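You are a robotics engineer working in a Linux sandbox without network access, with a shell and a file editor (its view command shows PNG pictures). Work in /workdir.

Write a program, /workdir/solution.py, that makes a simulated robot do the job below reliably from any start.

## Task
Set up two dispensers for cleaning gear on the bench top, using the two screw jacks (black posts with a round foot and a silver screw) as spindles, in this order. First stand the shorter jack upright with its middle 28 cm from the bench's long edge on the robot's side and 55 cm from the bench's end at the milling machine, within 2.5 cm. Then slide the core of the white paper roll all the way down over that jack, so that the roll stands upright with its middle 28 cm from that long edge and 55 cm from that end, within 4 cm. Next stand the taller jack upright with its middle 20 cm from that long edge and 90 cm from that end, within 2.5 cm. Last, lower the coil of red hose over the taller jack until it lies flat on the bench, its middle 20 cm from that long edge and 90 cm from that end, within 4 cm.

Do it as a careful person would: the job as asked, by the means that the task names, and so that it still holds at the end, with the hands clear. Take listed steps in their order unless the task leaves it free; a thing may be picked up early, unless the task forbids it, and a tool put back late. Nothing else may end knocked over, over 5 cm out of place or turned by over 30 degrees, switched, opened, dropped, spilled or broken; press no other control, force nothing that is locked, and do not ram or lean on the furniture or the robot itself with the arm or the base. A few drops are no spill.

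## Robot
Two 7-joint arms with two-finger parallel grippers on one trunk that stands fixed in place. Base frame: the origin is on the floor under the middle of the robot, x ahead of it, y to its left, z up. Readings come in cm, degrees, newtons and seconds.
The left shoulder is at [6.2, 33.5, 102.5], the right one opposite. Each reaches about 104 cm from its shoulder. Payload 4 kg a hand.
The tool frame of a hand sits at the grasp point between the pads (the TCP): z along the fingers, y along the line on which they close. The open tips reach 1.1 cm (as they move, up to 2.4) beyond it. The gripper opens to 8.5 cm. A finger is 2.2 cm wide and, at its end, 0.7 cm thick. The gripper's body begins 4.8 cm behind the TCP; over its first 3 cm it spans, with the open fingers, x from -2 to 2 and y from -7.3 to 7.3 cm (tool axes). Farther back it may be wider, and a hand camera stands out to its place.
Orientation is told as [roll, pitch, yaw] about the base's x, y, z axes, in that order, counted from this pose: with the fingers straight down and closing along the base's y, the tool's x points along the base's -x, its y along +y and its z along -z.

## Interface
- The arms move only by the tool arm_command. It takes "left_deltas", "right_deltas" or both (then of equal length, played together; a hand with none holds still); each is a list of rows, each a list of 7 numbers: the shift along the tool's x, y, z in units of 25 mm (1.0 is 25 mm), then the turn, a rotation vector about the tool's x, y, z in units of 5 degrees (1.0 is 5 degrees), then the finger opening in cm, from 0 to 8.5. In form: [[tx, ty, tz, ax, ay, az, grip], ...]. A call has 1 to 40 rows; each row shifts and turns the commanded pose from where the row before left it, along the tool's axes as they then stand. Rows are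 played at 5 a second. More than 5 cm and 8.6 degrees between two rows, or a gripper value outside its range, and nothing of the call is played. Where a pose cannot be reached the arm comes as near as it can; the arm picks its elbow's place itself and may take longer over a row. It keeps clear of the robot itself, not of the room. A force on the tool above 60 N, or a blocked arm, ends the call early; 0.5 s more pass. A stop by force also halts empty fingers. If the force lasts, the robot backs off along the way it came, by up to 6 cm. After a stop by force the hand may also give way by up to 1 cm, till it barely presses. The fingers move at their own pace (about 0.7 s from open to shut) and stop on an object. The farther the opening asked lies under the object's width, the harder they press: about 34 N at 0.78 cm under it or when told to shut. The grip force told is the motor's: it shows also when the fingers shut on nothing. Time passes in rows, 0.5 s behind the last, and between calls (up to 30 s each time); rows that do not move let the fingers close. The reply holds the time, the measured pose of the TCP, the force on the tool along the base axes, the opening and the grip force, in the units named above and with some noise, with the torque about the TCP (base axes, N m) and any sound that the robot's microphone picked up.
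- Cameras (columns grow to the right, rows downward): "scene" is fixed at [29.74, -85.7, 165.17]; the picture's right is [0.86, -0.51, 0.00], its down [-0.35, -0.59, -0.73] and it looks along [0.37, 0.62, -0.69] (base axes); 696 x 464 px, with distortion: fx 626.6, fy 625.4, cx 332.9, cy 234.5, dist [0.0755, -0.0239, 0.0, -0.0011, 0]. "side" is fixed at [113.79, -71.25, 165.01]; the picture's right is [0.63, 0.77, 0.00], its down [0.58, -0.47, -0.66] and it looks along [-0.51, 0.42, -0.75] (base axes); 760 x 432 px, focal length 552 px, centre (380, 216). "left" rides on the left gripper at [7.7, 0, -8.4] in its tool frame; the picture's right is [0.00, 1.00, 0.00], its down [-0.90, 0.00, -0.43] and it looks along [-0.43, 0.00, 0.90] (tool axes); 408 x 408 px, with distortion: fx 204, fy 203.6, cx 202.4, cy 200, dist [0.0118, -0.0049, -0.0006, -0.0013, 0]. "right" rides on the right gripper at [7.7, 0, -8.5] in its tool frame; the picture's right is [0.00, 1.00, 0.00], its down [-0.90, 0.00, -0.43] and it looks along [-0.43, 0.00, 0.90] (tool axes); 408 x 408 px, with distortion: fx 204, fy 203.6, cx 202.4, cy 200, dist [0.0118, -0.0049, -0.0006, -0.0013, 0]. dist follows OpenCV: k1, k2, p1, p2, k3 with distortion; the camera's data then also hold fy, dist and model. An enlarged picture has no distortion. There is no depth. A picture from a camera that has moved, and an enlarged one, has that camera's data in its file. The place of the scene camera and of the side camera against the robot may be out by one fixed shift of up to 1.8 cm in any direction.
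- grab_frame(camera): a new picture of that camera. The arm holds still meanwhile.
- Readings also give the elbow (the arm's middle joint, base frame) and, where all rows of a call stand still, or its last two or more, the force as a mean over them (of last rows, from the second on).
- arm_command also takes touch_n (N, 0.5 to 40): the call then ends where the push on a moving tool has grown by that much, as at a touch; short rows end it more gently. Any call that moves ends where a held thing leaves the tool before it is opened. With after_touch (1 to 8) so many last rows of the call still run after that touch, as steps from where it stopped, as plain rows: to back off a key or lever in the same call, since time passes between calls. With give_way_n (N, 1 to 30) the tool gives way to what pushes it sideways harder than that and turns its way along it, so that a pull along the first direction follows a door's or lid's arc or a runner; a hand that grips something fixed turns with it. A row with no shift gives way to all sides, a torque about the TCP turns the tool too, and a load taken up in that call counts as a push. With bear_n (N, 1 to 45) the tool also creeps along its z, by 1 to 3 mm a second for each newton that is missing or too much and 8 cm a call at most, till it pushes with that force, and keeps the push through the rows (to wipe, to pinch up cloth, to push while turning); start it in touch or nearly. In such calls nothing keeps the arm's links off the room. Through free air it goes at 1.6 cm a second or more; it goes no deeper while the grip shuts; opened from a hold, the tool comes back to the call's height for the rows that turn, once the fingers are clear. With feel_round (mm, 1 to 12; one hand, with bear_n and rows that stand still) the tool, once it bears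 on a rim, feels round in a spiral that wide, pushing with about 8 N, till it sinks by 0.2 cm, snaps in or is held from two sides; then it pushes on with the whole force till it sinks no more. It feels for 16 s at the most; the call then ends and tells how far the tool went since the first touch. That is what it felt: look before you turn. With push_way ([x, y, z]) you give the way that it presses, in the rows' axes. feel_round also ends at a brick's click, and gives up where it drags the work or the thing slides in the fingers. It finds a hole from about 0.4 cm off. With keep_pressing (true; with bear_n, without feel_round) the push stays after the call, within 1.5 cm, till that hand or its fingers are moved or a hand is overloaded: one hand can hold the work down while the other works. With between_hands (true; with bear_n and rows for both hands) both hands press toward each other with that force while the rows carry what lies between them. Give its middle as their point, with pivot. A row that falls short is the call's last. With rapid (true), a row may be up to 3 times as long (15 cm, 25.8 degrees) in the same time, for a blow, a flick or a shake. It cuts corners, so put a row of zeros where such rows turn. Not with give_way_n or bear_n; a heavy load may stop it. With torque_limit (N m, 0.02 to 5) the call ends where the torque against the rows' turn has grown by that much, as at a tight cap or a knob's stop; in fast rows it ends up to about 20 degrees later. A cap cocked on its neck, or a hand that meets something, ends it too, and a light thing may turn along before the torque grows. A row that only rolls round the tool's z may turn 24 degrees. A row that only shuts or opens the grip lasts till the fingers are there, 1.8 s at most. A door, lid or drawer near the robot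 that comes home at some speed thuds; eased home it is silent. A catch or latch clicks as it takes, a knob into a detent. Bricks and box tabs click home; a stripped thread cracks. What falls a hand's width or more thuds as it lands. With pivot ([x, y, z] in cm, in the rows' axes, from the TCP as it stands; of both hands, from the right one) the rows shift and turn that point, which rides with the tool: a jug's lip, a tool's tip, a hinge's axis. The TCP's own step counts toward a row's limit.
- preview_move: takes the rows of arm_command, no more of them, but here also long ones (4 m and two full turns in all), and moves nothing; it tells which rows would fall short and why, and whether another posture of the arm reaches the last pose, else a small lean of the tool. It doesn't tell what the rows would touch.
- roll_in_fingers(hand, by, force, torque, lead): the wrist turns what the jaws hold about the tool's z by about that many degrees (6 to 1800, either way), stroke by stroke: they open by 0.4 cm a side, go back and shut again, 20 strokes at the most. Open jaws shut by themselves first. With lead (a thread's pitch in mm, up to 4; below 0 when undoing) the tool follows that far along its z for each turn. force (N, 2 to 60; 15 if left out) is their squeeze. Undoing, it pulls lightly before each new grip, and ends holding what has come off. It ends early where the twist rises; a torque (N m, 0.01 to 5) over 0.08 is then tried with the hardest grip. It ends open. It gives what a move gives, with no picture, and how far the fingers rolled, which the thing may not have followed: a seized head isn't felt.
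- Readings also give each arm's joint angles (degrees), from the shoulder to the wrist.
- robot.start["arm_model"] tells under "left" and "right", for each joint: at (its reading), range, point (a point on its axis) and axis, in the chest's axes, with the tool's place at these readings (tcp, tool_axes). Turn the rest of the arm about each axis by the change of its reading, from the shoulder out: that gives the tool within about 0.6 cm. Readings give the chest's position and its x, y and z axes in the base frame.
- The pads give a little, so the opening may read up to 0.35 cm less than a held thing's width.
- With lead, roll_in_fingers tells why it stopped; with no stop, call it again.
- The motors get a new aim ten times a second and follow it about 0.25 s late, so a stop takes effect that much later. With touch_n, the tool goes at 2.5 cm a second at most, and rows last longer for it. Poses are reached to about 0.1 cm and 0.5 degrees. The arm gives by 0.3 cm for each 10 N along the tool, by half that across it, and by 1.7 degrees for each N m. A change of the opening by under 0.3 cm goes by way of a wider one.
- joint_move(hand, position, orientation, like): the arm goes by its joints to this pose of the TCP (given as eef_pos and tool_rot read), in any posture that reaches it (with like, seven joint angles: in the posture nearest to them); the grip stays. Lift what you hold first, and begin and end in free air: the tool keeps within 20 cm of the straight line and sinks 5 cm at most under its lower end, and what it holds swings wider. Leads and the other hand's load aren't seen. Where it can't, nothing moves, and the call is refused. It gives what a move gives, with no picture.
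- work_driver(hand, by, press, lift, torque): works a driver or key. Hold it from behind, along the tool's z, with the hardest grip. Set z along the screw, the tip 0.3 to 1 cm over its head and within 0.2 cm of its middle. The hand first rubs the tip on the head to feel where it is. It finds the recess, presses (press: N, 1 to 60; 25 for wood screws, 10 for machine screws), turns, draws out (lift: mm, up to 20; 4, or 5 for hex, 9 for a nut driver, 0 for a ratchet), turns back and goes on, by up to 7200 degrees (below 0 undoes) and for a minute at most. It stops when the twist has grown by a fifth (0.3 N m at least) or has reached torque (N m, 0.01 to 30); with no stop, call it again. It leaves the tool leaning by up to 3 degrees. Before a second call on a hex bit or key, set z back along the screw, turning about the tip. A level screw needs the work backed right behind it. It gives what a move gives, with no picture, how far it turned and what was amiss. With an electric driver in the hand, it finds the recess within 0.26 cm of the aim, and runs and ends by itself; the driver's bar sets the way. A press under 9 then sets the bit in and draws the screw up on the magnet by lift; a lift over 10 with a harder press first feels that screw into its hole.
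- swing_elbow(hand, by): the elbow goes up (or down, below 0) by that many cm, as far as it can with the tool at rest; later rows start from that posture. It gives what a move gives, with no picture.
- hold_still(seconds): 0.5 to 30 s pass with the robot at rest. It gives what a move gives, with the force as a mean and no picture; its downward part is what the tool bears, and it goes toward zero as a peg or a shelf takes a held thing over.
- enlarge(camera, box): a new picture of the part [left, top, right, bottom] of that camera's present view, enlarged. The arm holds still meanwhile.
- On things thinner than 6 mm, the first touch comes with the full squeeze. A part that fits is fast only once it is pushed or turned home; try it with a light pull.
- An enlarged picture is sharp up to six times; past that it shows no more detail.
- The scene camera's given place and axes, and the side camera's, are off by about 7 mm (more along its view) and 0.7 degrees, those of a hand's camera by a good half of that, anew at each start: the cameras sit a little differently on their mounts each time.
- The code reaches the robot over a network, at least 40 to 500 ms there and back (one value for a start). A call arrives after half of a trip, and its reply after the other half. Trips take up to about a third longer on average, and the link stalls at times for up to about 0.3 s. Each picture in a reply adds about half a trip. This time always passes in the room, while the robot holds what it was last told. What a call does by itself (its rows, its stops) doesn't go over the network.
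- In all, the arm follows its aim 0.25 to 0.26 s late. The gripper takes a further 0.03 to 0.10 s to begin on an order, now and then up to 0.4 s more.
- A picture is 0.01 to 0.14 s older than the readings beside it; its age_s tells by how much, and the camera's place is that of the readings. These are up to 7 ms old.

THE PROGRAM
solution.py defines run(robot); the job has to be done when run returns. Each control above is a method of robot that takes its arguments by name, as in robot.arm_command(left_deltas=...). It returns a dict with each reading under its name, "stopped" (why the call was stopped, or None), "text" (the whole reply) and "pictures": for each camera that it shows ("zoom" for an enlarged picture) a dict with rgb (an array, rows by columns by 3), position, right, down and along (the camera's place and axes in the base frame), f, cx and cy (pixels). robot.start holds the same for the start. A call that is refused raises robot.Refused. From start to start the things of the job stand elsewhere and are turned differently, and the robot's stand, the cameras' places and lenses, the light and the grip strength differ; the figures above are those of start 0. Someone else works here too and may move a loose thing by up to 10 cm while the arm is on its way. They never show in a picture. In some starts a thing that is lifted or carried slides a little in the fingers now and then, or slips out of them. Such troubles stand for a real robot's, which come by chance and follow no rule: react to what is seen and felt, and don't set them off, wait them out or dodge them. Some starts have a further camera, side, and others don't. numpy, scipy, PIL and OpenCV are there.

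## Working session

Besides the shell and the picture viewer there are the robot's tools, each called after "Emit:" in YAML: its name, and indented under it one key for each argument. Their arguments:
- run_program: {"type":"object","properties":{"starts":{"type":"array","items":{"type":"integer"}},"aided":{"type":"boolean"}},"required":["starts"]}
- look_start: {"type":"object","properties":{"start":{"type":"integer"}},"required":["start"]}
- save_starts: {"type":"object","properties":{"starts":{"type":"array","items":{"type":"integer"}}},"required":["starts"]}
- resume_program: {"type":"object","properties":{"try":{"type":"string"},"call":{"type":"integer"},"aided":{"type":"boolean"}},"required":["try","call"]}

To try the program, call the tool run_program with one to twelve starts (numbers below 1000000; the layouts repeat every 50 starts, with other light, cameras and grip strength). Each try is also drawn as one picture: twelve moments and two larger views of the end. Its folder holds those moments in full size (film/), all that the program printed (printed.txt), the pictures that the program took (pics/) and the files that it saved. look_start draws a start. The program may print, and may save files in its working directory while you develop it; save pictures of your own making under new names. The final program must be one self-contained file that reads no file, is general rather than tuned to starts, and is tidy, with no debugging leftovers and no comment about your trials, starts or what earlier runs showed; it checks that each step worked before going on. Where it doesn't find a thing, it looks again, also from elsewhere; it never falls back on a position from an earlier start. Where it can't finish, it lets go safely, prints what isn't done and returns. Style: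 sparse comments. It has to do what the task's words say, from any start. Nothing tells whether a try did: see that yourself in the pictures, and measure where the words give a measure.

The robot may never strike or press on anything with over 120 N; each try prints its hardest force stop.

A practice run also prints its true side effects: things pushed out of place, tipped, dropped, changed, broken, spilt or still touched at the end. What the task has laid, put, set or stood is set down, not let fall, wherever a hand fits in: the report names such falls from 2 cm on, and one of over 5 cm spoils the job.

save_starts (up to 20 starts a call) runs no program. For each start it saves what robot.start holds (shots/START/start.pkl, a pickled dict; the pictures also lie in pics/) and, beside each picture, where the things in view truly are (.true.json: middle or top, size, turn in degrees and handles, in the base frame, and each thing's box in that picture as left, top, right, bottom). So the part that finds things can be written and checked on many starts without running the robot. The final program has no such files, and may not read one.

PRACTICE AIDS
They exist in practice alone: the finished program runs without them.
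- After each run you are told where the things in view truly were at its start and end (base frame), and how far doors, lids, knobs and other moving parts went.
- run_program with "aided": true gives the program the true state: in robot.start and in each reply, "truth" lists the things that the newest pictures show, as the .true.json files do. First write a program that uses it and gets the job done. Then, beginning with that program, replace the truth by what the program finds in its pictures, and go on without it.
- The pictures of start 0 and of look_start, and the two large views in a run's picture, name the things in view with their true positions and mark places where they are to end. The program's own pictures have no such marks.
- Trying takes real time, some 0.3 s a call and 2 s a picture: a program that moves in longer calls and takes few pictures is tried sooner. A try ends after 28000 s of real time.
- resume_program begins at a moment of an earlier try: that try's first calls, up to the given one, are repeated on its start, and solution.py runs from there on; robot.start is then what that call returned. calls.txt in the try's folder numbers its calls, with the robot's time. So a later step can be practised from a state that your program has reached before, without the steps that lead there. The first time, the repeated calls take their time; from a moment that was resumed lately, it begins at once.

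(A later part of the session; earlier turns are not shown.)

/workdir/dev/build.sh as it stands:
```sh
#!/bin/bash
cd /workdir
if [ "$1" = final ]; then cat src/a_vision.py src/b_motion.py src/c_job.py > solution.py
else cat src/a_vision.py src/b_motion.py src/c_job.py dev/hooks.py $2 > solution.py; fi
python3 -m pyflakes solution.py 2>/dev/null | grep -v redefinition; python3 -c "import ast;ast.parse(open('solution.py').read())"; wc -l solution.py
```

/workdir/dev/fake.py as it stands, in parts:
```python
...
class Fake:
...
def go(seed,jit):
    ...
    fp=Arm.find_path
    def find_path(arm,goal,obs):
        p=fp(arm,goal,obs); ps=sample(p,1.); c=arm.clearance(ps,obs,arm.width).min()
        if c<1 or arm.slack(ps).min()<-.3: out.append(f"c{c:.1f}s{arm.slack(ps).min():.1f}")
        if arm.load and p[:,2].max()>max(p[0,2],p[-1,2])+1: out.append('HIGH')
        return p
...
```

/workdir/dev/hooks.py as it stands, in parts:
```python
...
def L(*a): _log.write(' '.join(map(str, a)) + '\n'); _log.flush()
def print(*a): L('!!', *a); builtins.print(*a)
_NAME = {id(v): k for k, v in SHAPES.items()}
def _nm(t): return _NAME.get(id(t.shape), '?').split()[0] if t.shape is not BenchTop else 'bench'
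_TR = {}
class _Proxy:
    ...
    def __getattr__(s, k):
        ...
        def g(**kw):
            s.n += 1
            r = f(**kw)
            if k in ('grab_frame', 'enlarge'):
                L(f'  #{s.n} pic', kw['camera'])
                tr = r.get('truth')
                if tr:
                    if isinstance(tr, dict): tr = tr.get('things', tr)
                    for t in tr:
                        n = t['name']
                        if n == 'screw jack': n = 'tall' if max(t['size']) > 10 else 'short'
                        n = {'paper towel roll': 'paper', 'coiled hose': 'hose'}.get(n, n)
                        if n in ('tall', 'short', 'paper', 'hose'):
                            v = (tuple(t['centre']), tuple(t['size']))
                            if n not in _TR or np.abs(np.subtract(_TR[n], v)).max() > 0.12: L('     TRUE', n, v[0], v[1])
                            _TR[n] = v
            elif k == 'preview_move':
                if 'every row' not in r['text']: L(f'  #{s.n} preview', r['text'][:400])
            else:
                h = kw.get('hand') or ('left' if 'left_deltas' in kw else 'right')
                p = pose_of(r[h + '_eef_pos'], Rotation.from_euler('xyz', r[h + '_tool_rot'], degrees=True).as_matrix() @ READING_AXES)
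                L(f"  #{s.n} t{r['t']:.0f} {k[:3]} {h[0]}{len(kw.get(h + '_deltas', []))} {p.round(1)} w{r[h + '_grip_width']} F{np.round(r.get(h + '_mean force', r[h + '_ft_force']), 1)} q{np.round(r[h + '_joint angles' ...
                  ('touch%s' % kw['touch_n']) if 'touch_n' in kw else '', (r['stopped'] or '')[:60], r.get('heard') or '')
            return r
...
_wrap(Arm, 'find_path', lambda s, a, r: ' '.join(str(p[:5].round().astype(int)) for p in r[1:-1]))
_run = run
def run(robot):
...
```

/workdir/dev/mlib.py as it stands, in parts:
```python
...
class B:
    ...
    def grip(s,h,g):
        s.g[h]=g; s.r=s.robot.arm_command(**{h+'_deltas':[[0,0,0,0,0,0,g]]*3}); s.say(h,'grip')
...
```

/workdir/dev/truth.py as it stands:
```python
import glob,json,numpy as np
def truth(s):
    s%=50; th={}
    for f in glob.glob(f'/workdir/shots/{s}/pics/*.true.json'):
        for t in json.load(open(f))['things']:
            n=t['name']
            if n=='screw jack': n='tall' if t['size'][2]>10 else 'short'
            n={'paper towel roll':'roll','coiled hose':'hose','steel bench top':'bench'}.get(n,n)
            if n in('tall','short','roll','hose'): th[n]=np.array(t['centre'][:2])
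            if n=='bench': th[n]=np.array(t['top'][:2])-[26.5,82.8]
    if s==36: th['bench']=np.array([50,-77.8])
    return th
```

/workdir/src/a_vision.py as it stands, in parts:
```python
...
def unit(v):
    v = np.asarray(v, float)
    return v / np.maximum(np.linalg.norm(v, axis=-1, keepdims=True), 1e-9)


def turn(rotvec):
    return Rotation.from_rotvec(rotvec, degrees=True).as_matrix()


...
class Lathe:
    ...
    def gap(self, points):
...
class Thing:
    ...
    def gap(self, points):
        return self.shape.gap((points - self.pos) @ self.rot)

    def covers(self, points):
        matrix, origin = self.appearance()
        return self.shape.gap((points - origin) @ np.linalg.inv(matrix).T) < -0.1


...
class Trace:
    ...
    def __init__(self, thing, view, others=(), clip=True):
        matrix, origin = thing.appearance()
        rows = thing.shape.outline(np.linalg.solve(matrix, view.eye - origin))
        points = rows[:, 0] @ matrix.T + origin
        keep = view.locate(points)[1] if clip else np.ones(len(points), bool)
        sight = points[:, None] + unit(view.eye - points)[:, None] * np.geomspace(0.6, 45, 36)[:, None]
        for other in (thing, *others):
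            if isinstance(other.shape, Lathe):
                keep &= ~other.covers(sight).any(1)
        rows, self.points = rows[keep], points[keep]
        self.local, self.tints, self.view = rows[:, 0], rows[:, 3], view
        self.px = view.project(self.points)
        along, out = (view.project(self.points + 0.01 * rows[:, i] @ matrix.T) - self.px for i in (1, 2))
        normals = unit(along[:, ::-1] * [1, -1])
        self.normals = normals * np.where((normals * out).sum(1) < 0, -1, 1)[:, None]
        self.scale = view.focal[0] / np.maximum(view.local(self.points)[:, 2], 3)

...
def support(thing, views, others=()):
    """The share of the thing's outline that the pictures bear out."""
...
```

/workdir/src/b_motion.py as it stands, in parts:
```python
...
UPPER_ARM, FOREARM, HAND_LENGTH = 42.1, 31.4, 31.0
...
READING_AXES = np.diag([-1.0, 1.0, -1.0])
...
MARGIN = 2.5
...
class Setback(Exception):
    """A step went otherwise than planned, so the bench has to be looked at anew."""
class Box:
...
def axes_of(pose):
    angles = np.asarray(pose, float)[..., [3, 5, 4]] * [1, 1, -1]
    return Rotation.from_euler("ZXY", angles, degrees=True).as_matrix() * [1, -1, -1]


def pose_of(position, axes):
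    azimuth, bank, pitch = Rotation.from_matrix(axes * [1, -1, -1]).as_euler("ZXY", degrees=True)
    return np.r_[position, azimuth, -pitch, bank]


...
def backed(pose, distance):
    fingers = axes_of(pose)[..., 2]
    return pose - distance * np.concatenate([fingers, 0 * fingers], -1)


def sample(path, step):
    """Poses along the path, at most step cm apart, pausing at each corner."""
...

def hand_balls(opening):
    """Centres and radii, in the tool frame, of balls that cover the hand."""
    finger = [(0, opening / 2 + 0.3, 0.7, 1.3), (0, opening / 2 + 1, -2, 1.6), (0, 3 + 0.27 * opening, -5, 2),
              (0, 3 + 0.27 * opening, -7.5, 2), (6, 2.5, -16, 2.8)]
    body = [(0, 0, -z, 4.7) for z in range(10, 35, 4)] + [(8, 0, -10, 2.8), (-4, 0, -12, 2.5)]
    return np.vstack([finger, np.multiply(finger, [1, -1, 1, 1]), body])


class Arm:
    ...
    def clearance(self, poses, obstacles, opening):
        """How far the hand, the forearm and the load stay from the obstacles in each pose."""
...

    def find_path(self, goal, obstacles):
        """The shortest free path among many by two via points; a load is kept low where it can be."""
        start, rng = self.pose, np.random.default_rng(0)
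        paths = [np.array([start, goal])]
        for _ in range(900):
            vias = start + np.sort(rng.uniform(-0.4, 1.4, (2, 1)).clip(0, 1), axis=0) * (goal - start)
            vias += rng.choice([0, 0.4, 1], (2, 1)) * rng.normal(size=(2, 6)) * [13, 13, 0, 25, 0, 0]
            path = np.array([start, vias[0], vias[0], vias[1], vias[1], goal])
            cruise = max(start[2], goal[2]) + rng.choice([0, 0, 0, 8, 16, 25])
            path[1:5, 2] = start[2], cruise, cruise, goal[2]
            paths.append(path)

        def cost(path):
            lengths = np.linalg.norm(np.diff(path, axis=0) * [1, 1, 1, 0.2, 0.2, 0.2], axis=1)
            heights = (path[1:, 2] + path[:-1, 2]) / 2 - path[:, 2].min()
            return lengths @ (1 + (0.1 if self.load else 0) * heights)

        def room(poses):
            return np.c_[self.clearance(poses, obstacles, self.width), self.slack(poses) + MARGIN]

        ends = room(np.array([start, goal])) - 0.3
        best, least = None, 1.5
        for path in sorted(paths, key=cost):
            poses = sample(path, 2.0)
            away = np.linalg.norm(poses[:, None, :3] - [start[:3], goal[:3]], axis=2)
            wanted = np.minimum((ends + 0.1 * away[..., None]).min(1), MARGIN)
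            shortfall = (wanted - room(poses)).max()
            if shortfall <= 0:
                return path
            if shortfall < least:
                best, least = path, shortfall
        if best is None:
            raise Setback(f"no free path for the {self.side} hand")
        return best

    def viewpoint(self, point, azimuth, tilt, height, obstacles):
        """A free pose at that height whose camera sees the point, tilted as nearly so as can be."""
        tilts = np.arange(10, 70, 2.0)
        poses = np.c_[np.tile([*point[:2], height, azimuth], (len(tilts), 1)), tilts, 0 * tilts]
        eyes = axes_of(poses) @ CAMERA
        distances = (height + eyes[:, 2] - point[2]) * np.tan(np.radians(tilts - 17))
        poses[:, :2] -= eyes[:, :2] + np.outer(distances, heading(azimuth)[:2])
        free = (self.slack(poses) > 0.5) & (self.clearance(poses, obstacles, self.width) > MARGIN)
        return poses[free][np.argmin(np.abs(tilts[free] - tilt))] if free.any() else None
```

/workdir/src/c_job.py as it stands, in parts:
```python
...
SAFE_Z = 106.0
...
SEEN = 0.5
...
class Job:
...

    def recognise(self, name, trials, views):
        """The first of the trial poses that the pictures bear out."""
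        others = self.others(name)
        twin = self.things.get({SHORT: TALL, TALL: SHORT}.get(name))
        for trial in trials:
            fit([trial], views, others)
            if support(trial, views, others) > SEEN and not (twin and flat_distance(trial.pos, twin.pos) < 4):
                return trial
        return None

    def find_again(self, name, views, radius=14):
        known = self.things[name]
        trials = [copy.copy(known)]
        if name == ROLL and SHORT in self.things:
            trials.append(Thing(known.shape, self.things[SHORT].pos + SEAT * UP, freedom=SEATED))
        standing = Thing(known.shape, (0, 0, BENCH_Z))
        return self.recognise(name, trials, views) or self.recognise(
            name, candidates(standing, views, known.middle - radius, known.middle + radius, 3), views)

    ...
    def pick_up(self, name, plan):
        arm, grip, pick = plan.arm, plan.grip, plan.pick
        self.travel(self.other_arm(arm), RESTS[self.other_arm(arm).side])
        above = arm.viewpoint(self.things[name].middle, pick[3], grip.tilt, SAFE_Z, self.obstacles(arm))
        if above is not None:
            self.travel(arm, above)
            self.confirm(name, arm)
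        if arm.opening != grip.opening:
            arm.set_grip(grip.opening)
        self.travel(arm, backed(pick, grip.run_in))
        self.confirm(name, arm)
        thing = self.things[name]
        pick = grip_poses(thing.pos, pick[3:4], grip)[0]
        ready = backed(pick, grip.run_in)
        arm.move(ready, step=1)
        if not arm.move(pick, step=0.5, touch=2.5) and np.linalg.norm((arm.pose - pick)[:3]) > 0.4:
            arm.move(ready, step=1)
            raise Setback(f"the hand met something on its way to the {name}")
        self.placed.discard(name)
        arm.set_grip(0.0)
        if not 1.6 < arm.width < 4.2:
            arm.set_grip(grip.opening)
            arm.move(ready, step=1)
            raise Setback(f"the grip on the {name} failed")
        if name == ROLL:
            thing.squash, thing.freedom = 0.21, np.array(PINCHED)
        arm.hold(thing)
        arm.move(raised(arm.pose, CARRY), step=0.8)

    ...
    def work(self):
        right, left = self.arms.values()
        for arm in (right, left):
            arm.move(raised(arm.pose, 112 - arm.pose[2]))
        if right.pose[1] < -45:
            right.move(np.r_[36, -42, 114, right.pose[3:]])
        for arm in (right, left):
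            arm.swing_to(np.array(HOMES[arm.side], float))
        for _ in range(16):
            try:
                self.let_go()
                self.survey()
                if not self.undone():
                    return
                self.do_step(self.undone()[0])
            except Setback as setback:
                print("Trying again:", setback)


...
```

Emit:
run_program:
  starts: [3]
  aided: true

```text
start 3: the program ran to its end; ended at 402 s after 261 calls; force stops 0; side effects: none; picture: runs/011_start3/film.png
truly, at the start (base frame, cm): screw jack middle [69.8, -34.9, 75.6], turned -166.0 degrees; steel bench top top [76.5, 5.0, 72.0], turned 180.0 degrees; paper towel roll middle [88.7, -19.5, 83.5], turned 0.0 degrees; screw jack middle [57.0, -9.9, 78.0], turned 8.0 degrees; coiled hose middle [62.7, 35.0, 75.4], turned -93.0 degrees; jack five head middle [57.0, -9.9, 93.0], turned to -0.0 degrees (shut 0.0, open 3600.0); jack five thread middle [57.0, -9.9, 86.3], slid to -0.0 (shut 0.0, open 2.0); jack three head middle [69.8, -34.9, 84.0], turned to -0.0 degrees (shut 0.0, open 3600.0); jack three thread middle [69.8, -34.9, 79.3], slid to -0.0 (shut 0.0, open 2.0); degreaser bottle trigger middle [53.1, 58.9, 90.0], turned to -0.0 degrees (shut 0.0, open 20.0); program eighteen key middle [70.3, -62.7, 102.2], slid to -0.0 (shut 0.0, open 0.2); program fourteen key middle [72.3, -62.7, 104.5], slid to -0.0 (shut 0.0, open 0.2); program seventeen key middle [72.3, -62.7, 102.2], slid to -0.0 (shut 0.0, open 0.2); program thirteen key middle [74.4, -62.7, 104.5], slid to -0.0 (shut 0.0, open 0.2); degreaser bottle middle [56.0, 60.0, 83.2], turned 20.0 degrees
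truly, at the end (base frame, cm): screw jack middle [78.2, -22.7, 75.6], turned 173.0 degrees; steel bench top top [76.5, 5.0, 72.0], turned 180.0 degrees; paper towel roll middle [77.8, -23.0, 85.5], turned -47.0 degrees; screw jack middle [57.0, -9.9, 78.0], turned 8.0 degrees; coiled hose middle [62.7, 35.0, 75.4], turned -93.0 degrees; jack five head middle [57.0, -9.9, 93.0], turned to -0.0 degrees (shut 0.0, open 3600.0); jack five thread middle [57.0, -9.9, 86.3], slid to -0.0 (shut 0.0, open 2.0); program eighteen key middle [70.3, -62.7, 102.2], slid to -0.0 (shut 0.0, open 0.2); program fourteen key middle [72.3, -62.7, 104.5], slid to -0.0 (shut 0.0, open 0.2); program seventeen key middle [72.3, -62.7, 102.2], slid to -0.0 (shut 0.0, open 0.2); jack three head middle [78.2, -22.7, 84.0], turned to -0.0 degrees (shut 0.0, open 3600.0); program thirteen key middle [74.4, -62.7, 104.5], slid to -0.0 (shut 0.0, open 0.2); jack three thread middle [78.2, -22.7, 79.3], slid to -0.0 (shut 0.0, open 2.0); program six key middle [78.2, -62.7, 104.5], slid to -0.0 (shut 0.0, open 0.2); program five key middle [80.2, -62.7, 104.5], slid to -0.0 (shut 0.0, open 0.2)
truly, parts that move: jack five head turns from 0 (shut) to 3600 (open) degrees: -0 at the start, -0 to -0 on the way, -0 at the end; jack five thread slides from 0 (shut) to 20 (open) mm: -0 at the start, -0 to -0 on the way, -0 at the end; jack three head turns from 0 (shut) to 3600 (open) degrees: -0 at the start, -0 to 0.1 on the way, -0 at the end; jack three thread slides from 0 (shut) to 20 (open) mm: -0 at the start, -0 to -0 on the way, -0 at the end; degreaser bottle trigger turns from 0 (shut) to 20 (open) degrees: -0 at the start, -0 to -0 on the way, -0 at the end; program eighteen key slides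 from 0 (shut) to 2 (open) mm: -0 at the start, -0 to -0 on the way, -0 at the end; program fourteen key slides from 0 (shut) to 2 (open) mm: -0 at the start, -0 to -0 on the way, -0 at the end; program seventeen key slides from 0 (shut) to 2 (open) mm: -0 at the start, -0 to -0 on the way, -0 at the end
Trying again: the held thing slipped out
Trying again: the held thing slipped out
Trying again: the tall jack isn't where it was
Trying again: the tall jack isn't where it was
Trying again: the tall jack isn't where it was
Trying again: the tall jack isn't where it was
Trying again: the tall jack isn't where it was
Trying again: the tall jack isn't where it was
Trying again: the tall jack isn't where it was
Trying again: the tall jack isn't where it was
Trying again: the tall jack isn't where it was
Trying again: the tall jack isn't where it was
Trying again: the tall jack isn't where it was
Trying again: the tall jack isn't where it was
Not done: the tall jack isn't in its place.
Not done: the hose coil isn't in its place.
```

```bash
cd /workdir; awk 'NR<=235' runs/011_start3/log.txt | cut -c1-170 | sed 's/  */ /g; s/\[ /[/g; s/\. / /g; s/\.\]/]/g'
```

```text
 #2 t2 arm r4 [45.6 -29.5 111.9 179.9 -0.1 0 ] w8.52 F[-0.1 -0 0.8] q[-43 31 -84 79 31 96 144] 
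 #4 t4 arm l5 [50.1 20.7 112.1 180 -0.1 0 ] w8.53 F[-0.1 0.1 0.9] q[-6 24 -37 67 14 93 153] 
 #5 t12 joi r0 [55 -30 115 -0.1 20.1 -0.1] w8.52 F[0.4 -0.4 0.2] q[-4 10 -11 80 4 70 -7] 
 #6 t13 arm r3 [55 -30 115 -0.1 20.1 -0.1] w8.52 F[-0.6 0.2 -0.1] q[-4 10 -11 80 4 70 -7] 
 #7 t23 joi l0 [55 24 115 0 19.9 -0.2] w8.53 F[0.9 0.5 -0.3] q[9 11 -4 78 6 71 -14] 
 #8 t24 arm l3 [55 23.9 115.1 -0 20.3 0.2] w8.53 F[0.2 -0 0.2] q[10 11 -5 78 6 71 -15] 
> survey
 #9 pic right
 TRUE short (69.8, -34.9, 75.6) (5.6, 5.6, 7.2)
 TRUE paper (88.7, -19.5, 83.5) (11.2, 11.2, 23.0)
 TRUE tall (57.0, -9.9, 78.0) (5.6, 5.6, 12.1)
 TRUE hose (62.7, 35.0, 75.4) (26.4, 26.4, 6.8)
 #10 pic left
< find_path 0.2s 
 #12 t27 arm r6 [44 -39.8 115 0.4 14.8 0.2] w8.52 F[-0.4 -0.6 -0.1] q[-17 -1 -4 90 -4 76 14] 
< find_path 0.2s 
 #14 t30 arm l9 [66 14 109.9 -42.2 49.9 -0.1] w8.53 F[0.5 -0.5 0.1] q[-25 24 -41 93 -23 27 51] 
 #15 pic left
< find_path 0.2s 
 #17 t33 arm l10 [43.9 40.1 115.2 0.3 15.1 -0.1] w8.53 F[-0.9 0.3 0.2] q[-30 -1 -16 90 -4 76 14] 
< find_path 0.2s 
 #19 t36 arm r9 [63.9 -20.4 111.9 31.9 48.1 0 ] w8.52 F[0.3 0.5 0.3] q[-14 13 -18 98 -36 31 55] 
 #20 pic right
< find_path 0.2s 
 #22 t40 arm r9 [68.1 -26.9 112 -15.2 50.1 0 ] w8.52 F[-0.1 -0.4 0.1] q[57 21 55 96 6 25 -30] 
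 #23 pic right
< find_path 0.2s 
 #25 t42 arm r7 [66 -25.9 101 -47.8 58 -0.1] w8.52 F[-0.3 0.3 -0.3] q[71 56 75 92 -1 37 -68] 
 #26 pic right
 sup 0.88 v6 hose [62.89 35.21 72 ] err[0.19 0.21]
 sup 0.92 v6 paper [88.81 -19.45 72 ] err[0.11 0.05]
 sup 0.70 v6 short [69.82 -34.89 72 ] err[0.02 0.01]
 sup 0.78 v6 tall [57.04 -9.79 72 ] err[0.04 0.11]
< first_survey 14.5s bench [49.96 -77.66 72 ] -0.16 mounts [array([-0 , -0.32, -0.91, -0.03, -0.37, -0.21]), array([-0.05, -0.02, -0.44, -0.02, -0.08, -0.57])]
> do_step short jack
< plan 0.3s short jack [78.11 -22.73 72 ] right tilt 45 pick [69.82 -34.89 83.6 18.75 45 0 ] end 9
> pick_up short jack
< find_path 0.5s [60 -32 101 -21 52] [60 -32 106 -21 52] [57 -36 106 4 49] [57 -36 106 4 49]
 #28 t65 arm r18 [51.4 -41.3 106.2 18.8 43.9 0 ] w8.52 F[-0.1 0.2 -0 ] q[18 3 52 119 -56 45 90] 
 #29 pic right
 sup 0.56 v1 short [69.84 -34.85 72 ] err[0.04 0.05]
 sup 0.74 v1 paper [88.89 -19.37 72 ] err[0.19 0.13]
 sup 0.83 v1 tall [57.06 -9.75 72 ] err[0.06 0.15]
< find_path 0.2s 
 #31 t68 arm r7 [63.1 -37.3 90.6 18.5 45.2 0.1] w8.52 F[1.1 0.2 -0.7] q[12 35 42 118 -103 47 123] 
 #32 pic right
 sup 0.54 v1 short [69.88 -34.79 72 ] err[0.08 0.11]
 sup 0.64 v1 paper [88.94 -19.34 72 ] err[0.24 0.16]
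 sup 0.73 v1 tall [57.04 -9.7 72 ] err[0.04 0.2 ]
 #33 t70 arm r3 [63.2 -37 90.7 19 44.8 -0.1] w8.52 F[0.4 0.2 0.1] q[13 35 42 118 -102 47 122] 
 #34 t75 arm r23 [69.9 -34.6 83.5 19 45.2 0.1] w8.52 F[0.1 0 0.2] q[13 48 37 109 -114 47 125] touch2.5 
 #35 t77 arm r3 [70 -34.7 83.6 18.9 45.2 -0.1] w2.65 F[0.1 -1.5 1.5] q[13 48 37 109 -114 46 125] 
 #36 t79 arm r6 [70 -34.5 86 18.9 44.9 0.1] w2.65 F[-0.2 -0.3 -6.4] q[13 45 38 108 -109 45 120] 
< find_path 0.2s 
 #38 t81 arm r8 [78.3 -22.6 86.4 8.6 45.4 -0.1] w2.48 F[-0.2 1.4 -0.1] q[27 49 32 94 -109 20 95] 
 #39 t83 arm r3 [78.3 -22.6 86.4 8.8 45.8 0.3] w2.48 F[1.2 2.4 5.2] q[27 49 33 94 -110 21 96] 
> set_down
 #40 t84 arm r24 [78.3 -22.6 86.4 8.9 45.7 0.3] w2.43 F[0.8 1.1 -0.8] q[27 49 33 94 -110 21 96] touch5 stopped in row 4 (right hand): the force on t
 #41 t86 arm r3 [78.2 -22.8 86.4 8.5 45.1 0.1] w8.53 F[-0.1 0.2 0 ] q[27 49 32 94 -108 20 94] 
 #42 t89 arm r12 [71.2 -23.6 93.5 8.5 45.1 0.1] w8.53 F[0.1 -0.2 -0 ] q[30 35 33 106 -100 17 91] 
 #43 t92 arm r9 [67 -24.3 97.8 8.5 45.1 0.1] w8.53 F[0.2 -0 0.3] q[33 26 34 111 -86 15 80] 
> survey
< find_path 0.2s 
 #45 t95 arm r7 [55 -30 115.3 -0 19.9 -0.3] w8.53 F[-1 -0.5 0.6] q[54 16 68 81 -18 74 13] 
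< find_path 0.2s 
 #47 t98 arm l7 [55.1 24 115 0 20 0.1] w8.53 F[0.6 -0.6 -0.1] q[-8 13 -27 77 13 72 -20] 
 #48 pic right
 TRUE short (78.2, -22.7, 75.6) (5.6, 5.6, 7.2)
 #49 pic left
 sup 0.93 v2 hose [62.87 35.25 72 ] err[0.17 0.25]
 sup 0.87 v2 paper [88.86 -19.45 72 ] err[0.16 0.05]
 sup 0.77 v2 tall [57.08 -9.81 72 ] err[0.08 0.09]
 sup 0.68 v2 short [78.33 -22.65 72 ] err[0.13 0.05]
> do_step paper roll
< plan 0.3s paper roll [78.33 -22.65 74.2 ] right tilt 34 pick [88.83 -22.95 95.65 9.66 34 0 ] end 9
> pick_up paper roll
< find_path 0.2s 
 #51 t102 arm l7 [44 40 115 0.1 15.1 0 ] w8.53 F[-0.8 0.6 0.1] q[-29 0 -16 90 -4 76 14] 
< find_path 0.2s 
 #53 t104 arm r8 [77.2 -21.4 105.4 9.6 34 0 ] w8.53 F[1 0.3 -0.6] q[33 40 49 68 -44 53 26] 
 #54 pic right
 sup 0.85 v1 paper [88.77 -19.43 72 ] err[0.07 0.07]
 sup 0.62 v1 tall [57 -9.8 72 ] err[-0 0.1]
 #55 t106 arm r3 [77.3 -21.4 105.4 9.7 34 0.1] w5.7 F[0.1 0.1 0 ] q[33 40 49 67 -44 53 26] 
< find_path 0.1s 
 #57 t108 arm r4 [84.7 -23.4 101.4 9.7 34 0.1] w5.7 F[0.8 -0 -0 ] q[23 51 46 52 -48 57 25] 
 #58 pic right
 sup 0.87 v1 paper [88.77 -19.38 72 ] err[0.07 0.12]
 sup 0.00 v1 tall [57.08 -9.81 72 ] err[0.08 0.09]
 sup 0.31 v1 tall [70.01 -0.58 72 ] err[13.01 9.32]
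 sup 0.21 v1 tall [66.17 1.99 72 ] err[9.17 11.89]
 sup 0.03 v1 tall [71.35 -23.55 72 ] err[14.35 -13.65]
 #59 t110 arm r3 [85 -23.6 101.6 9.6 34 0 ] w5.7 F[0 0.3 0.1] q[23 52 46 51 -48 57 25] 
 #60 t114 arm r17 [88.7 -23 95.9 9.7 34 0.1] w5.7 F[-0.2 -0.1 0.1] q[20 59 44 43 -49 55 23] touch2.5 
 #61 t116 arm r3 [88.7 -22.9 96 9.8 34 -0.2] w3.21 F[0 -0 0.9] q[20 60 46 43 -51 56 24] 
 #62 t118 arm r6 [88.7 -23 98.4 9.7 34 -0.2] w3.11 F[0 -0.1 -1.4] q[19 59 46 40 -50 59 21] 
< find_path 13.2s [77 -6 98 -5 34] [77 -6 112 -5 34] [81 -27 112 -4 34] [81 -27 112 -4 34]
 #64 t136 arm r32 [77.4 -8.3 112 -5.9 34.2 -0.2] w0.01 F[0.5 -1.9 1.5] q[44 50 62 39 -36 73 -14] stopped in row 20 (right hand): the held thing left the t
 #65 t138 arm r3 [77.3 -8 112 -5.6 34.1 -0.1] w8.52 F[-0 -0.1 0.2] q[44 50 62 39 -36 73 -14] 
!! Trying again: the held thing slipped out
> survey
< find_path 0.2s [77 -8 112 -6 34] [77 -8 115 -6 34] [55 -30 115 0 20] [55 -30 115 0 20]
 #67 t142 arm r13 [55 -29.7 115 -0 20.3 -0.1] w8.52 F[-0.6 -0.3 -0.2] q[57 16 71 82 -20 73 13] 
< find_path 0.2s 
 #69 t144 arm l7 [54.8 24 115 -0 19.9 0 ] w8.53 F[0.2 -0.7 0.1] q[-7 12 -26 78 12 72 -20] 
 #70 pic right
 TRUE paper (78.0, -2.0, 83.5) (11.2, 11.2, 23.0)
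 #71 pic left
 sup 0.93 v2 hose [62.86 35.24 72 ] err[0.16 0.24]
 sup 0.10 v2 paper [78.61 -3.03 88.01] ax[-0 0] sq0.00 err[0.58 -1.01]
 sup 0.05 v2 paper [79.15 -23.2 74.33] ax[0 -0] sq0.00 err[1.17 -21.23]
 sup 0.94 v2 paper [78.07 -1.91 72 ] err[0.07 0.09]
 sup 0.78 v2 tall [57.07 -9.82 72 ] err[0.07 0.08]
 sup 0.71 v2 short [78.31 -22.65 72 ] err[0.11 0.05]
> do_step paper roll
< plan 0.4s paper roll [78.31 -22.65 74.2 ] right tilt 28 pick [79.02 -5.26 95.43 23.74 28 0 ] end 9
> pick_up paper roll
< find_path 0.2s 
 #73 t149 arm l7 [44 40.1 115 0.2 15.3 0.1] w8.53 F[-0.6 0.7 -0.1] q[-28 -1 -14 90 -4 76 14] 
< find_path 0.2s 
 #75 t152 arm r9 [69.4 -5.7 105.8 23.7 27.7 0.3] w8.52 F[0.7 0.4 -0.2] q[47 39 51 65 -41 62 24] 
 #76 pic right
 sup 0.93 v1 paper [78.01 -1.83 72 ] err[0.01 0.17]
 sup 0.70 v1 tall [57.01 -9.79 72 ] err[0.01 0.11]
 #77 t154 arm r3 [69.3 -5.8 105.8 23.7 27.7 0.3] w5.72 F[0 -0.2 -0 ] q[47 39 51 65 -41 62 24] 
< find_path 0.2s 
 #79 t156 arm r4 [76.1 -6.5 101.7 23.8 28.1 -0.2] w5.72 F[0.5 0.2 -0.4] q[38 48 47 54 -44 63 25] 
 #80 pic right
 sup 0.90 v1 paper [77.97 -1.82 72 ] err[-0.03 0.18]
 sup 0.68 v1 tall [56.99 -9.76 72 ] err[-0.01 0.14]
 #81 t158 arm r3 [75.9 -6.6 101.6 23.7 28.1 -0.2] w5.72 F[-0.2 -0 -0.2] q[38 48 47 55 -44 62 25] 
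 #82 t162 arm r17 [78.9 -5.3 95.3 23.7 27.8 0.3] w5.72 F[0.3 -0 0.2] q[36 55 45 51 -47 59 25] touch2.5 
 #83 t163 arm r3 [78.9 -5.3 95.5 23.8 27.4 0.2] w3.17 F[0.4 -0.4 0.7] q[36 55 45 50 -47 60 25] 
 #84 t165 arm r6 [78.9 -5.4 97.8 23.8 27.6 0.2] w3.12 F[-0.1 -0.2 -1.5] q[35 54 45 48 -46 62 23] 
< find_path 0.5s [79 -14 98 17 28] [79 -14 111 17 28] [78 -26 111 9 27] [78 -26 111 9 27]
 #86 t169 arm r19 [78.8 -14 106 17.2 27.7 0.3] w0.0 F[-0.9 0.3 -0.3] q[30 48 49 46 -44 71 21] stopped in row 10 (right hand): the held thing left the to
 #87 t171 arm r3 [78.7 -14 106 17.3 27.7 0.3] w8.5 F[0.1 -0.1 -0.2] q[30 48 49 46 -44 71 21] 
!! Trying again: the held thing slipped out
> survey
< find_path 5.3s [78 -15 106 17 27] [78 -15 115 17 27] [66 -23 115 8 24] [66 -23 115 8 24]
 #89 t180 arm r16 [55 -30 114.8 0.1 20.1 0.2] w8.5 F[-0.7 -0.4 -0.2] q[54 15 67 82 -18 72 13] 
< find_path 0.1s 
 #91 t183 arm l7 [55 23.8 115 0.1 19.8 0.1] w8.53 F[0.5 0.1 -0 ] q[-6 13 -26 77 12 72 -20] 
 #92 pic right
 TRUE paper (80.8, -14.6, 83.5) (11.2, 11.2, 23.0)
 #93 pic left
 sup 0.93 v2 hose [62.88 35.26 72 ] err[0.18 0.26]
 sup 0.17 v2 paper [78.54 -11.39 82.5 ] ax[-0 -0] sq0.00 err[-2.31 3.18]
 sup 0.08 v2 paper [79.07 -23.33 74.37] ax[-0 0.02] sq0.00 err[-1.77 -8.49]
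 sup 0.89 v2 paper [80.85 -14.55 72 ] err[0.05 0.05]
 sup 0.78 v2 tall [57.08 -9.83 72 ] err[0.08 0.07]
 sup 0.60 v2 short [78.3 -22.63 72 ] err[0.1 0.07]
> do_step paper roll
< plan 0.2s paper roll [78.3 -22.63 74.2 ] right tilt 28 pick [81.24 -18.01 95.43 14.25 28 0 ] end 9
> pick_up paper roll
< find_path 0.1s 
 #95 t187 arm l7 [43.9 40.2 115 -0.1 15.4 -0.2] w8.53 F[-0.5 0.4 -0.2] q[-27 -1 -13 90 -4 76 15] 
< find_path 0.2s 
 #97 t189 arm r8 [71.9 -16.8 106 13.9 27.9 -0.3] w8.5 F[0.7 0.8 -0.3] q[39 38 51 68 -39 60 24] 
 #98 pic right
 sup 0.94 v1 paper [80.8 -14.5 72 ] err[0 0.1]
 sup 0.72 v1 tall [56.98 -9.78 72 ] err[-0.02 0.12]
 #99 t192 arm r3 [72 -16.8 106 14.2 28 -0.2] w5.73 F[0.2 0.1 -0 ] q[39 38 51 68 -39 60 24] 
< find_path 0.2s 
 #101 t194 arm r4 [77.9 -18.7 101.7 14.2 28 0 ] w5.73 F[0.3 0.2 -0.4] q[31 46 48 59 -44 61 27] 
 #102 pic right
 sup 0.87 v1 paper [80.81 -14.49 72 ] err[0.01 0.11]
 sup 0.25 v1 tall [57.08 -9.83 72 ] err[0.08 0.07]
 sup 0.33 v1 tall [57.54 3.12 72 ] err[0.54 13.02]
 sup 0.06 v1 tall [67.8 -18.05 72 ] err[10.8 -8.15]
 sup 0.14 v1 tall [57.03 -9.76 72 ] err[0.03 0.14]
 #103 t195 arm r3 [78 -18.8 101.6 14.2 28 0 ] w5.73 F[-0 -0.3 -0.3] q[30 46 48 59 -44 61 27] 
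 #104 t200 arm r17 [81.2 -18.2 95.4 14.2 28 0 ] w5.73 F[-0.1 0 -0.1] q[28 53 44 56 -47 56 27] touch2.5 
 #105 t202 arm r3 [81.2 -18.2 95.4 14.2 27.7 0.1] w3.34 F[0.1 -0.4 1.1] q[28 53 44 56 -47 57 27] 
 #106 t204 arm r6 [81.2 -18.2 97.9 14.3 27.8 -0.1] w3.3 F[0.2 -0.2 -1.7] q[28 52 47 53 -47 60 25] 
< find_path 0.9s [80 -17 98 8 28] [80 -17 111 8 28] [79 -25 111 10 28] [79 -25 111 10 28]
 #108 t209 arm r17 [78.3 -26.4 111.4 8.4 27.9 0.1] w3.3 F[-0.1 -0.3 -1.6] q[22 44 50 44 -42 76 20] 
> thread_roll
< find_path 0.2s 
 #110 t214 arm l15 [61.9 -13.1 98.6 -30.1 63.9 0 ] w8.53 F[0.2 -0.9 0.1] q[82 50 61 105 35 -28 -72] 
 #111 pic left
 TRUE paper (78.3, -22.6, 99.4) (11.2, 11.2, 23.0)
< find_path 0.2s 
 #113 t217 arm l9 [75.1 -3.9 99.2 -80.1 63.8 -0.1] w8.53 F[0.2 0 0.2] q[26 64 48 54 73 -87 -77] 
 #114 pic left
 #115 pic right
 sup 0.93 v2 paper [78.57 -22.31 87.6 ] ax[-0.01 -0.01] sq0.17 err[0.18 0.18]
 sup 0.92 v2 short [78.34 -22.52 72 ] err[0.14 0.18]
 #116 t220 arm r5 [78.3 -26.3 110.1 8.4 27.4 -0.4] w3.3 F[0.3 -0 -1.8] q[22 44 50 46 -42 74 21] 
 #117 t222 arm r28 [78.3 -26.3 108.9 8.5 27.3 -0.4] w3.18 F[-0.8 0.3 -0.2] q[23 44 50 48 -42 72 22] touch1.5 stopped in row 10 (right hand): the force on the
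 #118 t225 arm r7 [78.3 -26.3 111.3 8.5 27.3 -0.4] w3.18 F[-0.2 -0 -1.5] q[21 44 49 43 -41 76 20] 
 #119 pic left
 TRUE paper (79.1, -22.7, 99.0) (11.2, 11.2, 23.0)
< find_path 0.1s 
 #121 t228 arm l9 [61.8 -13.1 98.9 -30.1 63.9 0.2] w8.53 F[-0.2 0 0.1] q[81 48 59 105 33 -26 -68] 
 #122 pic left
 #123 pic right
 sup 0.87 v2 paper [80.19 -22.61 87.24] ax[-0.08 0.01] sq0.17 err[0.19 0.18]
 sup 0.89 v2 short [78.32 -22.53 72 ] err[0.12 0.17]
 #124 t231 arm r7 [78.3 -26.4 110.2 8.4 22.8 0.8] w3.18 F[0 -0.3 -1.6] q[17 48 48 33 -42 85 16] 
 #125 t237 arm r27 [78.1 -26.4 106.7 8.4 22.8 0.8] w3.18 F[-0.2 -0.2 -1.8] q[20 47 47 43 -41 78 19] touch1.5 
 #126 t244 arm r30 [78.4 -26.5 101.4 8.4 22.8 0.9] w3.18 F[0 0.6 -1.7] q[22 49 48 52 -43 70 24] touch2.5 
> set_down
 #127 t249 arm r26 [78.2 -26.5 98.1 8.4 22.8 0.7] w3.16 F[-0.1 0.7 0 ] q[23 49 46 57 -44 65 26] touch3 stopped in row 20 (right hand): the force on the t
 #128 t250 arm r3 [78.2 -26.5 98.1 8.4 22.8 0.7] w5.69 F[0.1 0.4 -0.3] q[23 49 46 57 -44 65 26] 
 #129 t253 arm r9 [75.6 -27.1 104.6 8.4 22.8 0.7] w5.69 F[-0 0.4 0 ] q[23 43 47 56 -40 71 24] 
> survey
< find_path 0.2s 
 #131 t256 arm r8 [54.8 -30.1 114.9 -0 20.4 0 ] w5.69 F[-0.8 -0.3 0 ] q[53 14 64 82 -16 71 11] 
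< find_path 0.1s 
 #133 t259 arm l12 [55 24 115.2 -0.1 20.1 0.1] w8.53 F[-0.6 0.4 0.5] q[13 11 0 78 5 71 -14] 
 #134 pic right
 TRUE paper (77.8, -23.0, 85.5) (11.2, 11.2, 23.0)
 #135 pic left
 sup 0.94 v2 hose [62.85 35.26 72 ] err[0.15 0.26]
 sup 0.92 v2 paper [78.26 -22.69 74 ] ax[-0.03 -0.02] sq0.00 err[0.11 0.1 ]
 sup 0.79 v2 tall [57.07 -9.79 72 ] err[0.07 0.11]
> do_step tall jack
< plan 0.2s tall jack [70.2 12.29 72 ] left tilt 25 pick [57.07 -9.79 92.6 -40.4 25 -0 ] end -18
> pick_up tall jack
< find_path 0.1s 
 #137 t263 arm r6 [44.1 -40.1 115 0.1 14.7 0.1] w5.69 F[-0.6 -0.7 -0.3] q[54 -5 64 91 2 76 10] 
< find_path 0.2s 
 #139 t266 arm l9 [51.1 -4.8 106 -40.1 23.8 -0.1] w8.53 F[0.1 -0.9 -0.4] q[30 23 -14 81 8 53 -5] 
 #140 pic left
 sup 0.40 v1 tall [57.16 -9.8 72 ] err[0.16 0.1 ]
 sup 0.24 v1 tall [55.91 -8.67 72 ] err[-1.09 1.23]
 sup 0.13 v1 tall [49.64 -22.62 72 ] err[-7.36 -12.72]
 sup 0.13 v1 tall [49.83 -3.39 72 ] err[-7.17 6.51]
!! Trying again: the tall jack isn't where it was
> survey
< find_path 0.1s 
 #142 t269 arm r6 [55 -29.8 115 0 19.9 -0.2] w5.69 F[0.5 0.6 0.3] q[53 14 64 81 -16 72 11] 
< find_path 0.2s 
 #144 t272 arm l9 [55 24 114.7 -0 20.1 -0.1] w8.53 F[-0.1 1 0.5] q[13 11 0 79 4 70 -14] 
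```

```bash
cd /workdir && python3 - <<'E'
s=open('src/a_vision.py').read()
s=s.replace('''        sight = points[:, None] + unit(view.eye - points)[:, None] * np.geomspace(0.6, 45, 36)[:, None]
        for other in (thing, *others):
            if isinstance(other.shape, Lathe):
                keep &= ~other.covers(sight).any(1)
''','''        sight = unit(view.eye - points)[:, None] * np.geomspace(0.6, 45, 36)[:, None]
        for other in (thing, *others):
            if isinstance(other.shape, Lathe):
                keep &= ~other.covers(points[:, None] + sight).any(1)
        if isinstance(thing.shape, Lathe) and not thing.shape.bore:
            # An outline doesn't show against the thing's own colour.
            keep &= ~thing.covers((points + 0.2 * rows[:, 2] @ matrix.T)[:, None] - sight).any(1)
''')
open('src/a_vision.py','w').write(s)
s=open('src/b_motion.py').read()
a=s.index("    def find_path("); b=s.index("    def viewpoint(")
s=s[:a]+'''    def find_path(self, goal, obstacles):
        """The shortest free path among many by way of two stops; a load is kept low where it can be."""
        start, rng = self.pose, np.random.default_rng(0)
        paths = [np.array([start, goal])]
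        for _ in range(1500):
            stops = start + np.sort(rng.uniform(-0.4, 1.4, (2, 1)).clip(0, 1), axis=0) * (goal - start)
            stops += rng.choice([0, 0.3, 1], (2, 1)) * rng.normal(size=(2, 6)) * [13, 13, 0, 25, 0, 0]
            path = np.array([start, stops[0], stops[rng.integers(2)], stops[1], goal])
            cruise = max(start[2], goal[2]) + rng.choice([0, 0, 0, 8, 16, 25])
            path[1:4, 2] = rng.choice([start[2], cruise]), cruise, rng.choice([goal[2], cruise])
            paths.append(path)

        def cost(path):
            lengths = np.linalg.norm(np.diff(path, axis=0) * [1, 1, 1, 0.2, 0.2, 0.2], axis=1)
            heights = (path[1:, 2] + path[:-1, 2]) / 2 - path[:, 2].min()
            return lengths @ (1 + (0.1 if self.load else 0) * heights)

        def shortfall(poses, measure, wanted):
            """Near its ends a path need not have more room than they have."""
            away = np.linalg.norm(poses[:, None, :3] - [start[:3], goal[:3]], axis=2)
            room = measure(np.vstack([start, goal, poses]))
            return (np.minimum((room[:2] - 0.3 + 0.1 * away).min(1), wanted) - room[2:]).max()

        best, least = None, 1.5
        for path in sorted(paths, key=cost):
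            if shortfall(path, self.slack, 0) > 0:
                continue
            for poses in (path, sample(path, 2.0)):
                lack = shortfall(poses, lambda p: self.clearance(p, obstacles, self.width), MARGIN)
                if lack >= least:
                    break
            else:
                if shortfall(poses, self.slack, 0) <= 0:
                    best, least = path, lack
            if least <= 0:
                break
        if best is None:
            raise Setback(f"no free path for the {self.side} hand")
        return best

'''+s[b:]
open('src/b_motion.py','w').write(s)
s=open('src/c_job.py').read()
s=s.replace("def recognise(self, name, trials, views):","def recognise(self, name, trials, views, enough=SEEN):").replace("if support(trial, views, others) > SEEN and not","if support(trial, views, others) > enough and not")
s=s.replace("return self.recognise(name, trials, views) or self.recognise(","return self.recognise(name, trials, views, 0.8 * SEEN) or self.recognise(")
s=s.replace("pick[3], grip.tilt, SAFE_Z,","pick[3], max(grip.tilt, 34), SAFE_Z,")
s=s.replace("        for _ in range(16):","        for _ in range(12):")
open('src/c_job.py','w').write(s)
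s=open('dev/hooks.py').read()
s=s.replace("def print(*a): L('!!', *a); builtins.print(*a)","def print(*a):\n    L('!!', *a)\n    if 'Not done' in a[0]: builtins.print(*a)")
s=s.replace("s.n = 0\n","s.n = 0; s.cmd = {}\n")
s=s.replace('''                L(f"  #{s.n} t''','''                if k == 'joint_move': s.cmd[h] = [np.array(kw['position']), Rotation.from_euler('xyz', kw['orientation'], degrees=True).as_matrix() @ READING_AXES]
                elif k == 'arm_command' and h in s.cmd:
                    c = s.cmd[h]
                    for row in kw[h + '_deltas']: c[0] = c[0] + c[1] @ row[:3] * 2.5; c[1] = c[1] @ turn(np.array(row[3:6]) * 5)
                    if r['stopped']: s.cmd[h] = [p[:3].copy(), axes_of(p)]
                d = (p - pose_of(*s.cmd[h])) if h in s.cmd else np.zeros(6)
                pc = 99
                if _JOB and _JOB[0].bench:
                    j = _JOB[0]; e = np.array(r[h + '_elbow'], float); w = backed(p, HAND_LENGTH)[:3]
                    pc = (Box(j.bench.pos + (-7, -40, 11), j.bench.pos + (46, 17, 90)).gap(np.linspace(e, w, 8)) - 5).min()
                if r['stopped'] and 'as was asked' not in r['stopped']: L('     TEXT', r['text'][:260].replace('\\n', ' | '))
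                if pc < 6: L(f'     PANEL {pc:.1f}', r[h + '_elbow'])
                L(f"  #{s.n} t''').replace('''.astype(int)}",''','''.astype(int)} d{d}",''')
s=s.replace("_TR = {}","_TR = {}; _JOB = []")
s=s.replace("_run = run","_init = Job.__init__\ndef _i(self, r): _JOB[:] = [self]; _init(self, r)\nJob.__init__ = _i\n_run = run")
open('dev/hooks.py','w').write(s)
E
cat > dev/lg.sh <<'E'
#!/bin/bash
# lg.sh RUN [grep -E pattern] : compact log
cat /workdir/runs/$1*/log.txt | grep -E "${2:-.}" | sed -E 's/ q\[[^]]*\]//; s/ d\[[^]]*\]//; s/  +/ /g; s/\[ /[/g; s/\. / /g; s/\.\]/]/g; s/ \]/]/g; s/stopped in row ([0-9]+) \((left|right) hand\): /STOP\1 /' | cut -c1-${3:-150}
E
chmod +x dev/lg.sh; export OMP_NUM_THREADS=1 OPENBLAS_NUM_THREADS=1; python3 dev/offl.py 010 | cut -c1-130; python3 dev/fake.py 0 0 8; dev/build.sh
```

```text
0 15s short:r25/0 roll:r34/3 tall:r25/0 hose:l10/31
1 14s short:r25/0 roll:r34/2 tall:l25/0 hose:l0/-1
2 16s short:r25/0 roll:r34/2 tall:r25/0 hose:l0/-53
3 17s short:r45/20 roll:r34/2 tall:l25/0 hose:l0/-41
4 12s short:r30/0 roll:r34/3 tall:l35/0 hose:l0/54
5 15s short:r35/40 roll:r26/3 tall:r25/0 hose:l0/-54
6 13s short:r25/0 roll:r26/3 tall:l25/0 hose:l0/-41
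7 16s short:r30/0 roll:r50/2(park) roll:r34/2 tall:l25/0 hose:l0/54
1099 solution.pyTraceback (most recent call last):
  File "/workdir/dev/offl.py", line 38, in <module>
    bench,things,info,b0=survey(views,mounts,T)
                         ~~~~~~^^^^^^^^^^^^^^^^
  File "/workdir/dev/offl.py", line 21, in survey
    c=candidates(Thing(SHAPES[n],(0,0,72)),views,lo,hi,list(things.values()),step=1.4 if n==HOSE else 1.0)
TypeError: candidates() got an unexpected keyword argument 'step'
```

```bash
cd /workdir && python3 - <<'E'
s=open('src/b_motion.py').read()
a=s.index("    def find_path("); b=s.index("        def shortfall(")
s=s[:a]+'''    def find_path(self, goal, obstacles):
        """The shortest free path among many detours; a load is kept low where it can be."""
        start = self.pose
        paths = detours(start, goal, 1500)
        lengths = np.linalg.norm(np.diff(paths, axis=1) * [1, 1, 1, 0.2, 0.2, 0.2], axis=2)
        heights = (paths[:, 1:, 2] + paths[:, :-1, 2]) / 2 - min(start[2], goal[2])
        costs = (lengths * (1 + (0.1 if self.load else 0) * heights)).sum(1)

'''+s[b:]
s=s.replace("        for path in sorted(paths, key=cost):","        for path in [np.array([start, goal]), *paths[np.argsort(costs)]]:")
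s=s.replace('''def hand_balls(''','''def detours(start, goal, count):
    """Paths from start to goal by way of two scattered stops, at various heights."""
    rng = np.random.default_rng(0)
    stops = start + np.sort(rng.uniform(-0.4, 1.4, (count, 2, 1)).clip(0, 1), axis=1) * (goal - start)
    stops += rng.choice([0, 0.3, 1], (count, 2, 1)) * rng.normal(size=(count, 2, 6)) * [13, 13, 0, 25, 0, 0]
    between = stops[np.arange(count), rng.integers(2, size=count)]
    paths = np.stack(np.broadcast_arrays(start, stops[:, 0], between, stops[:, 1], goal), axis=1)
    cruise = max(start[2], goal[2]) + rng.choice([0, 0, 0, 8, 16, 25], (count, 1))
    low = rng.random((count, 3)) < [0.5, 0, 0.5]
    paths[:, 1:4, 2] = np.where(low, [start[2], 0, goal[2]], cruise)
    return paths


def hand_balls(''')
open('src/b_motion.py','w').write(s)
E
export OMP_NUM_THREADS=1 OPENBLAS_NUM_THREADS=1; python3 dev/fake.py 0 0 6; dev/build.sh
```

```text
0 4s short:r25/0 roll:r34/3 tall:r25/0 hose:l10/31
1 4s short:r25/0 roll:r34/2 tall:l25/0 hose:l0/-1
2 5s short:r25/0 roll:r34/2 tall:r25/0 hose:l0/-53
3 5s short:r45/20 roll:r34/2 tall:l25/0 hose:l0/-41
4 5s short:r30/0 roll:r34/3 tall:l35/0 hose:l0/54
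5 4s short:r35/40 roll:r26/3 tall:r25/0 hose:l0/-54
1103 solution.py
```

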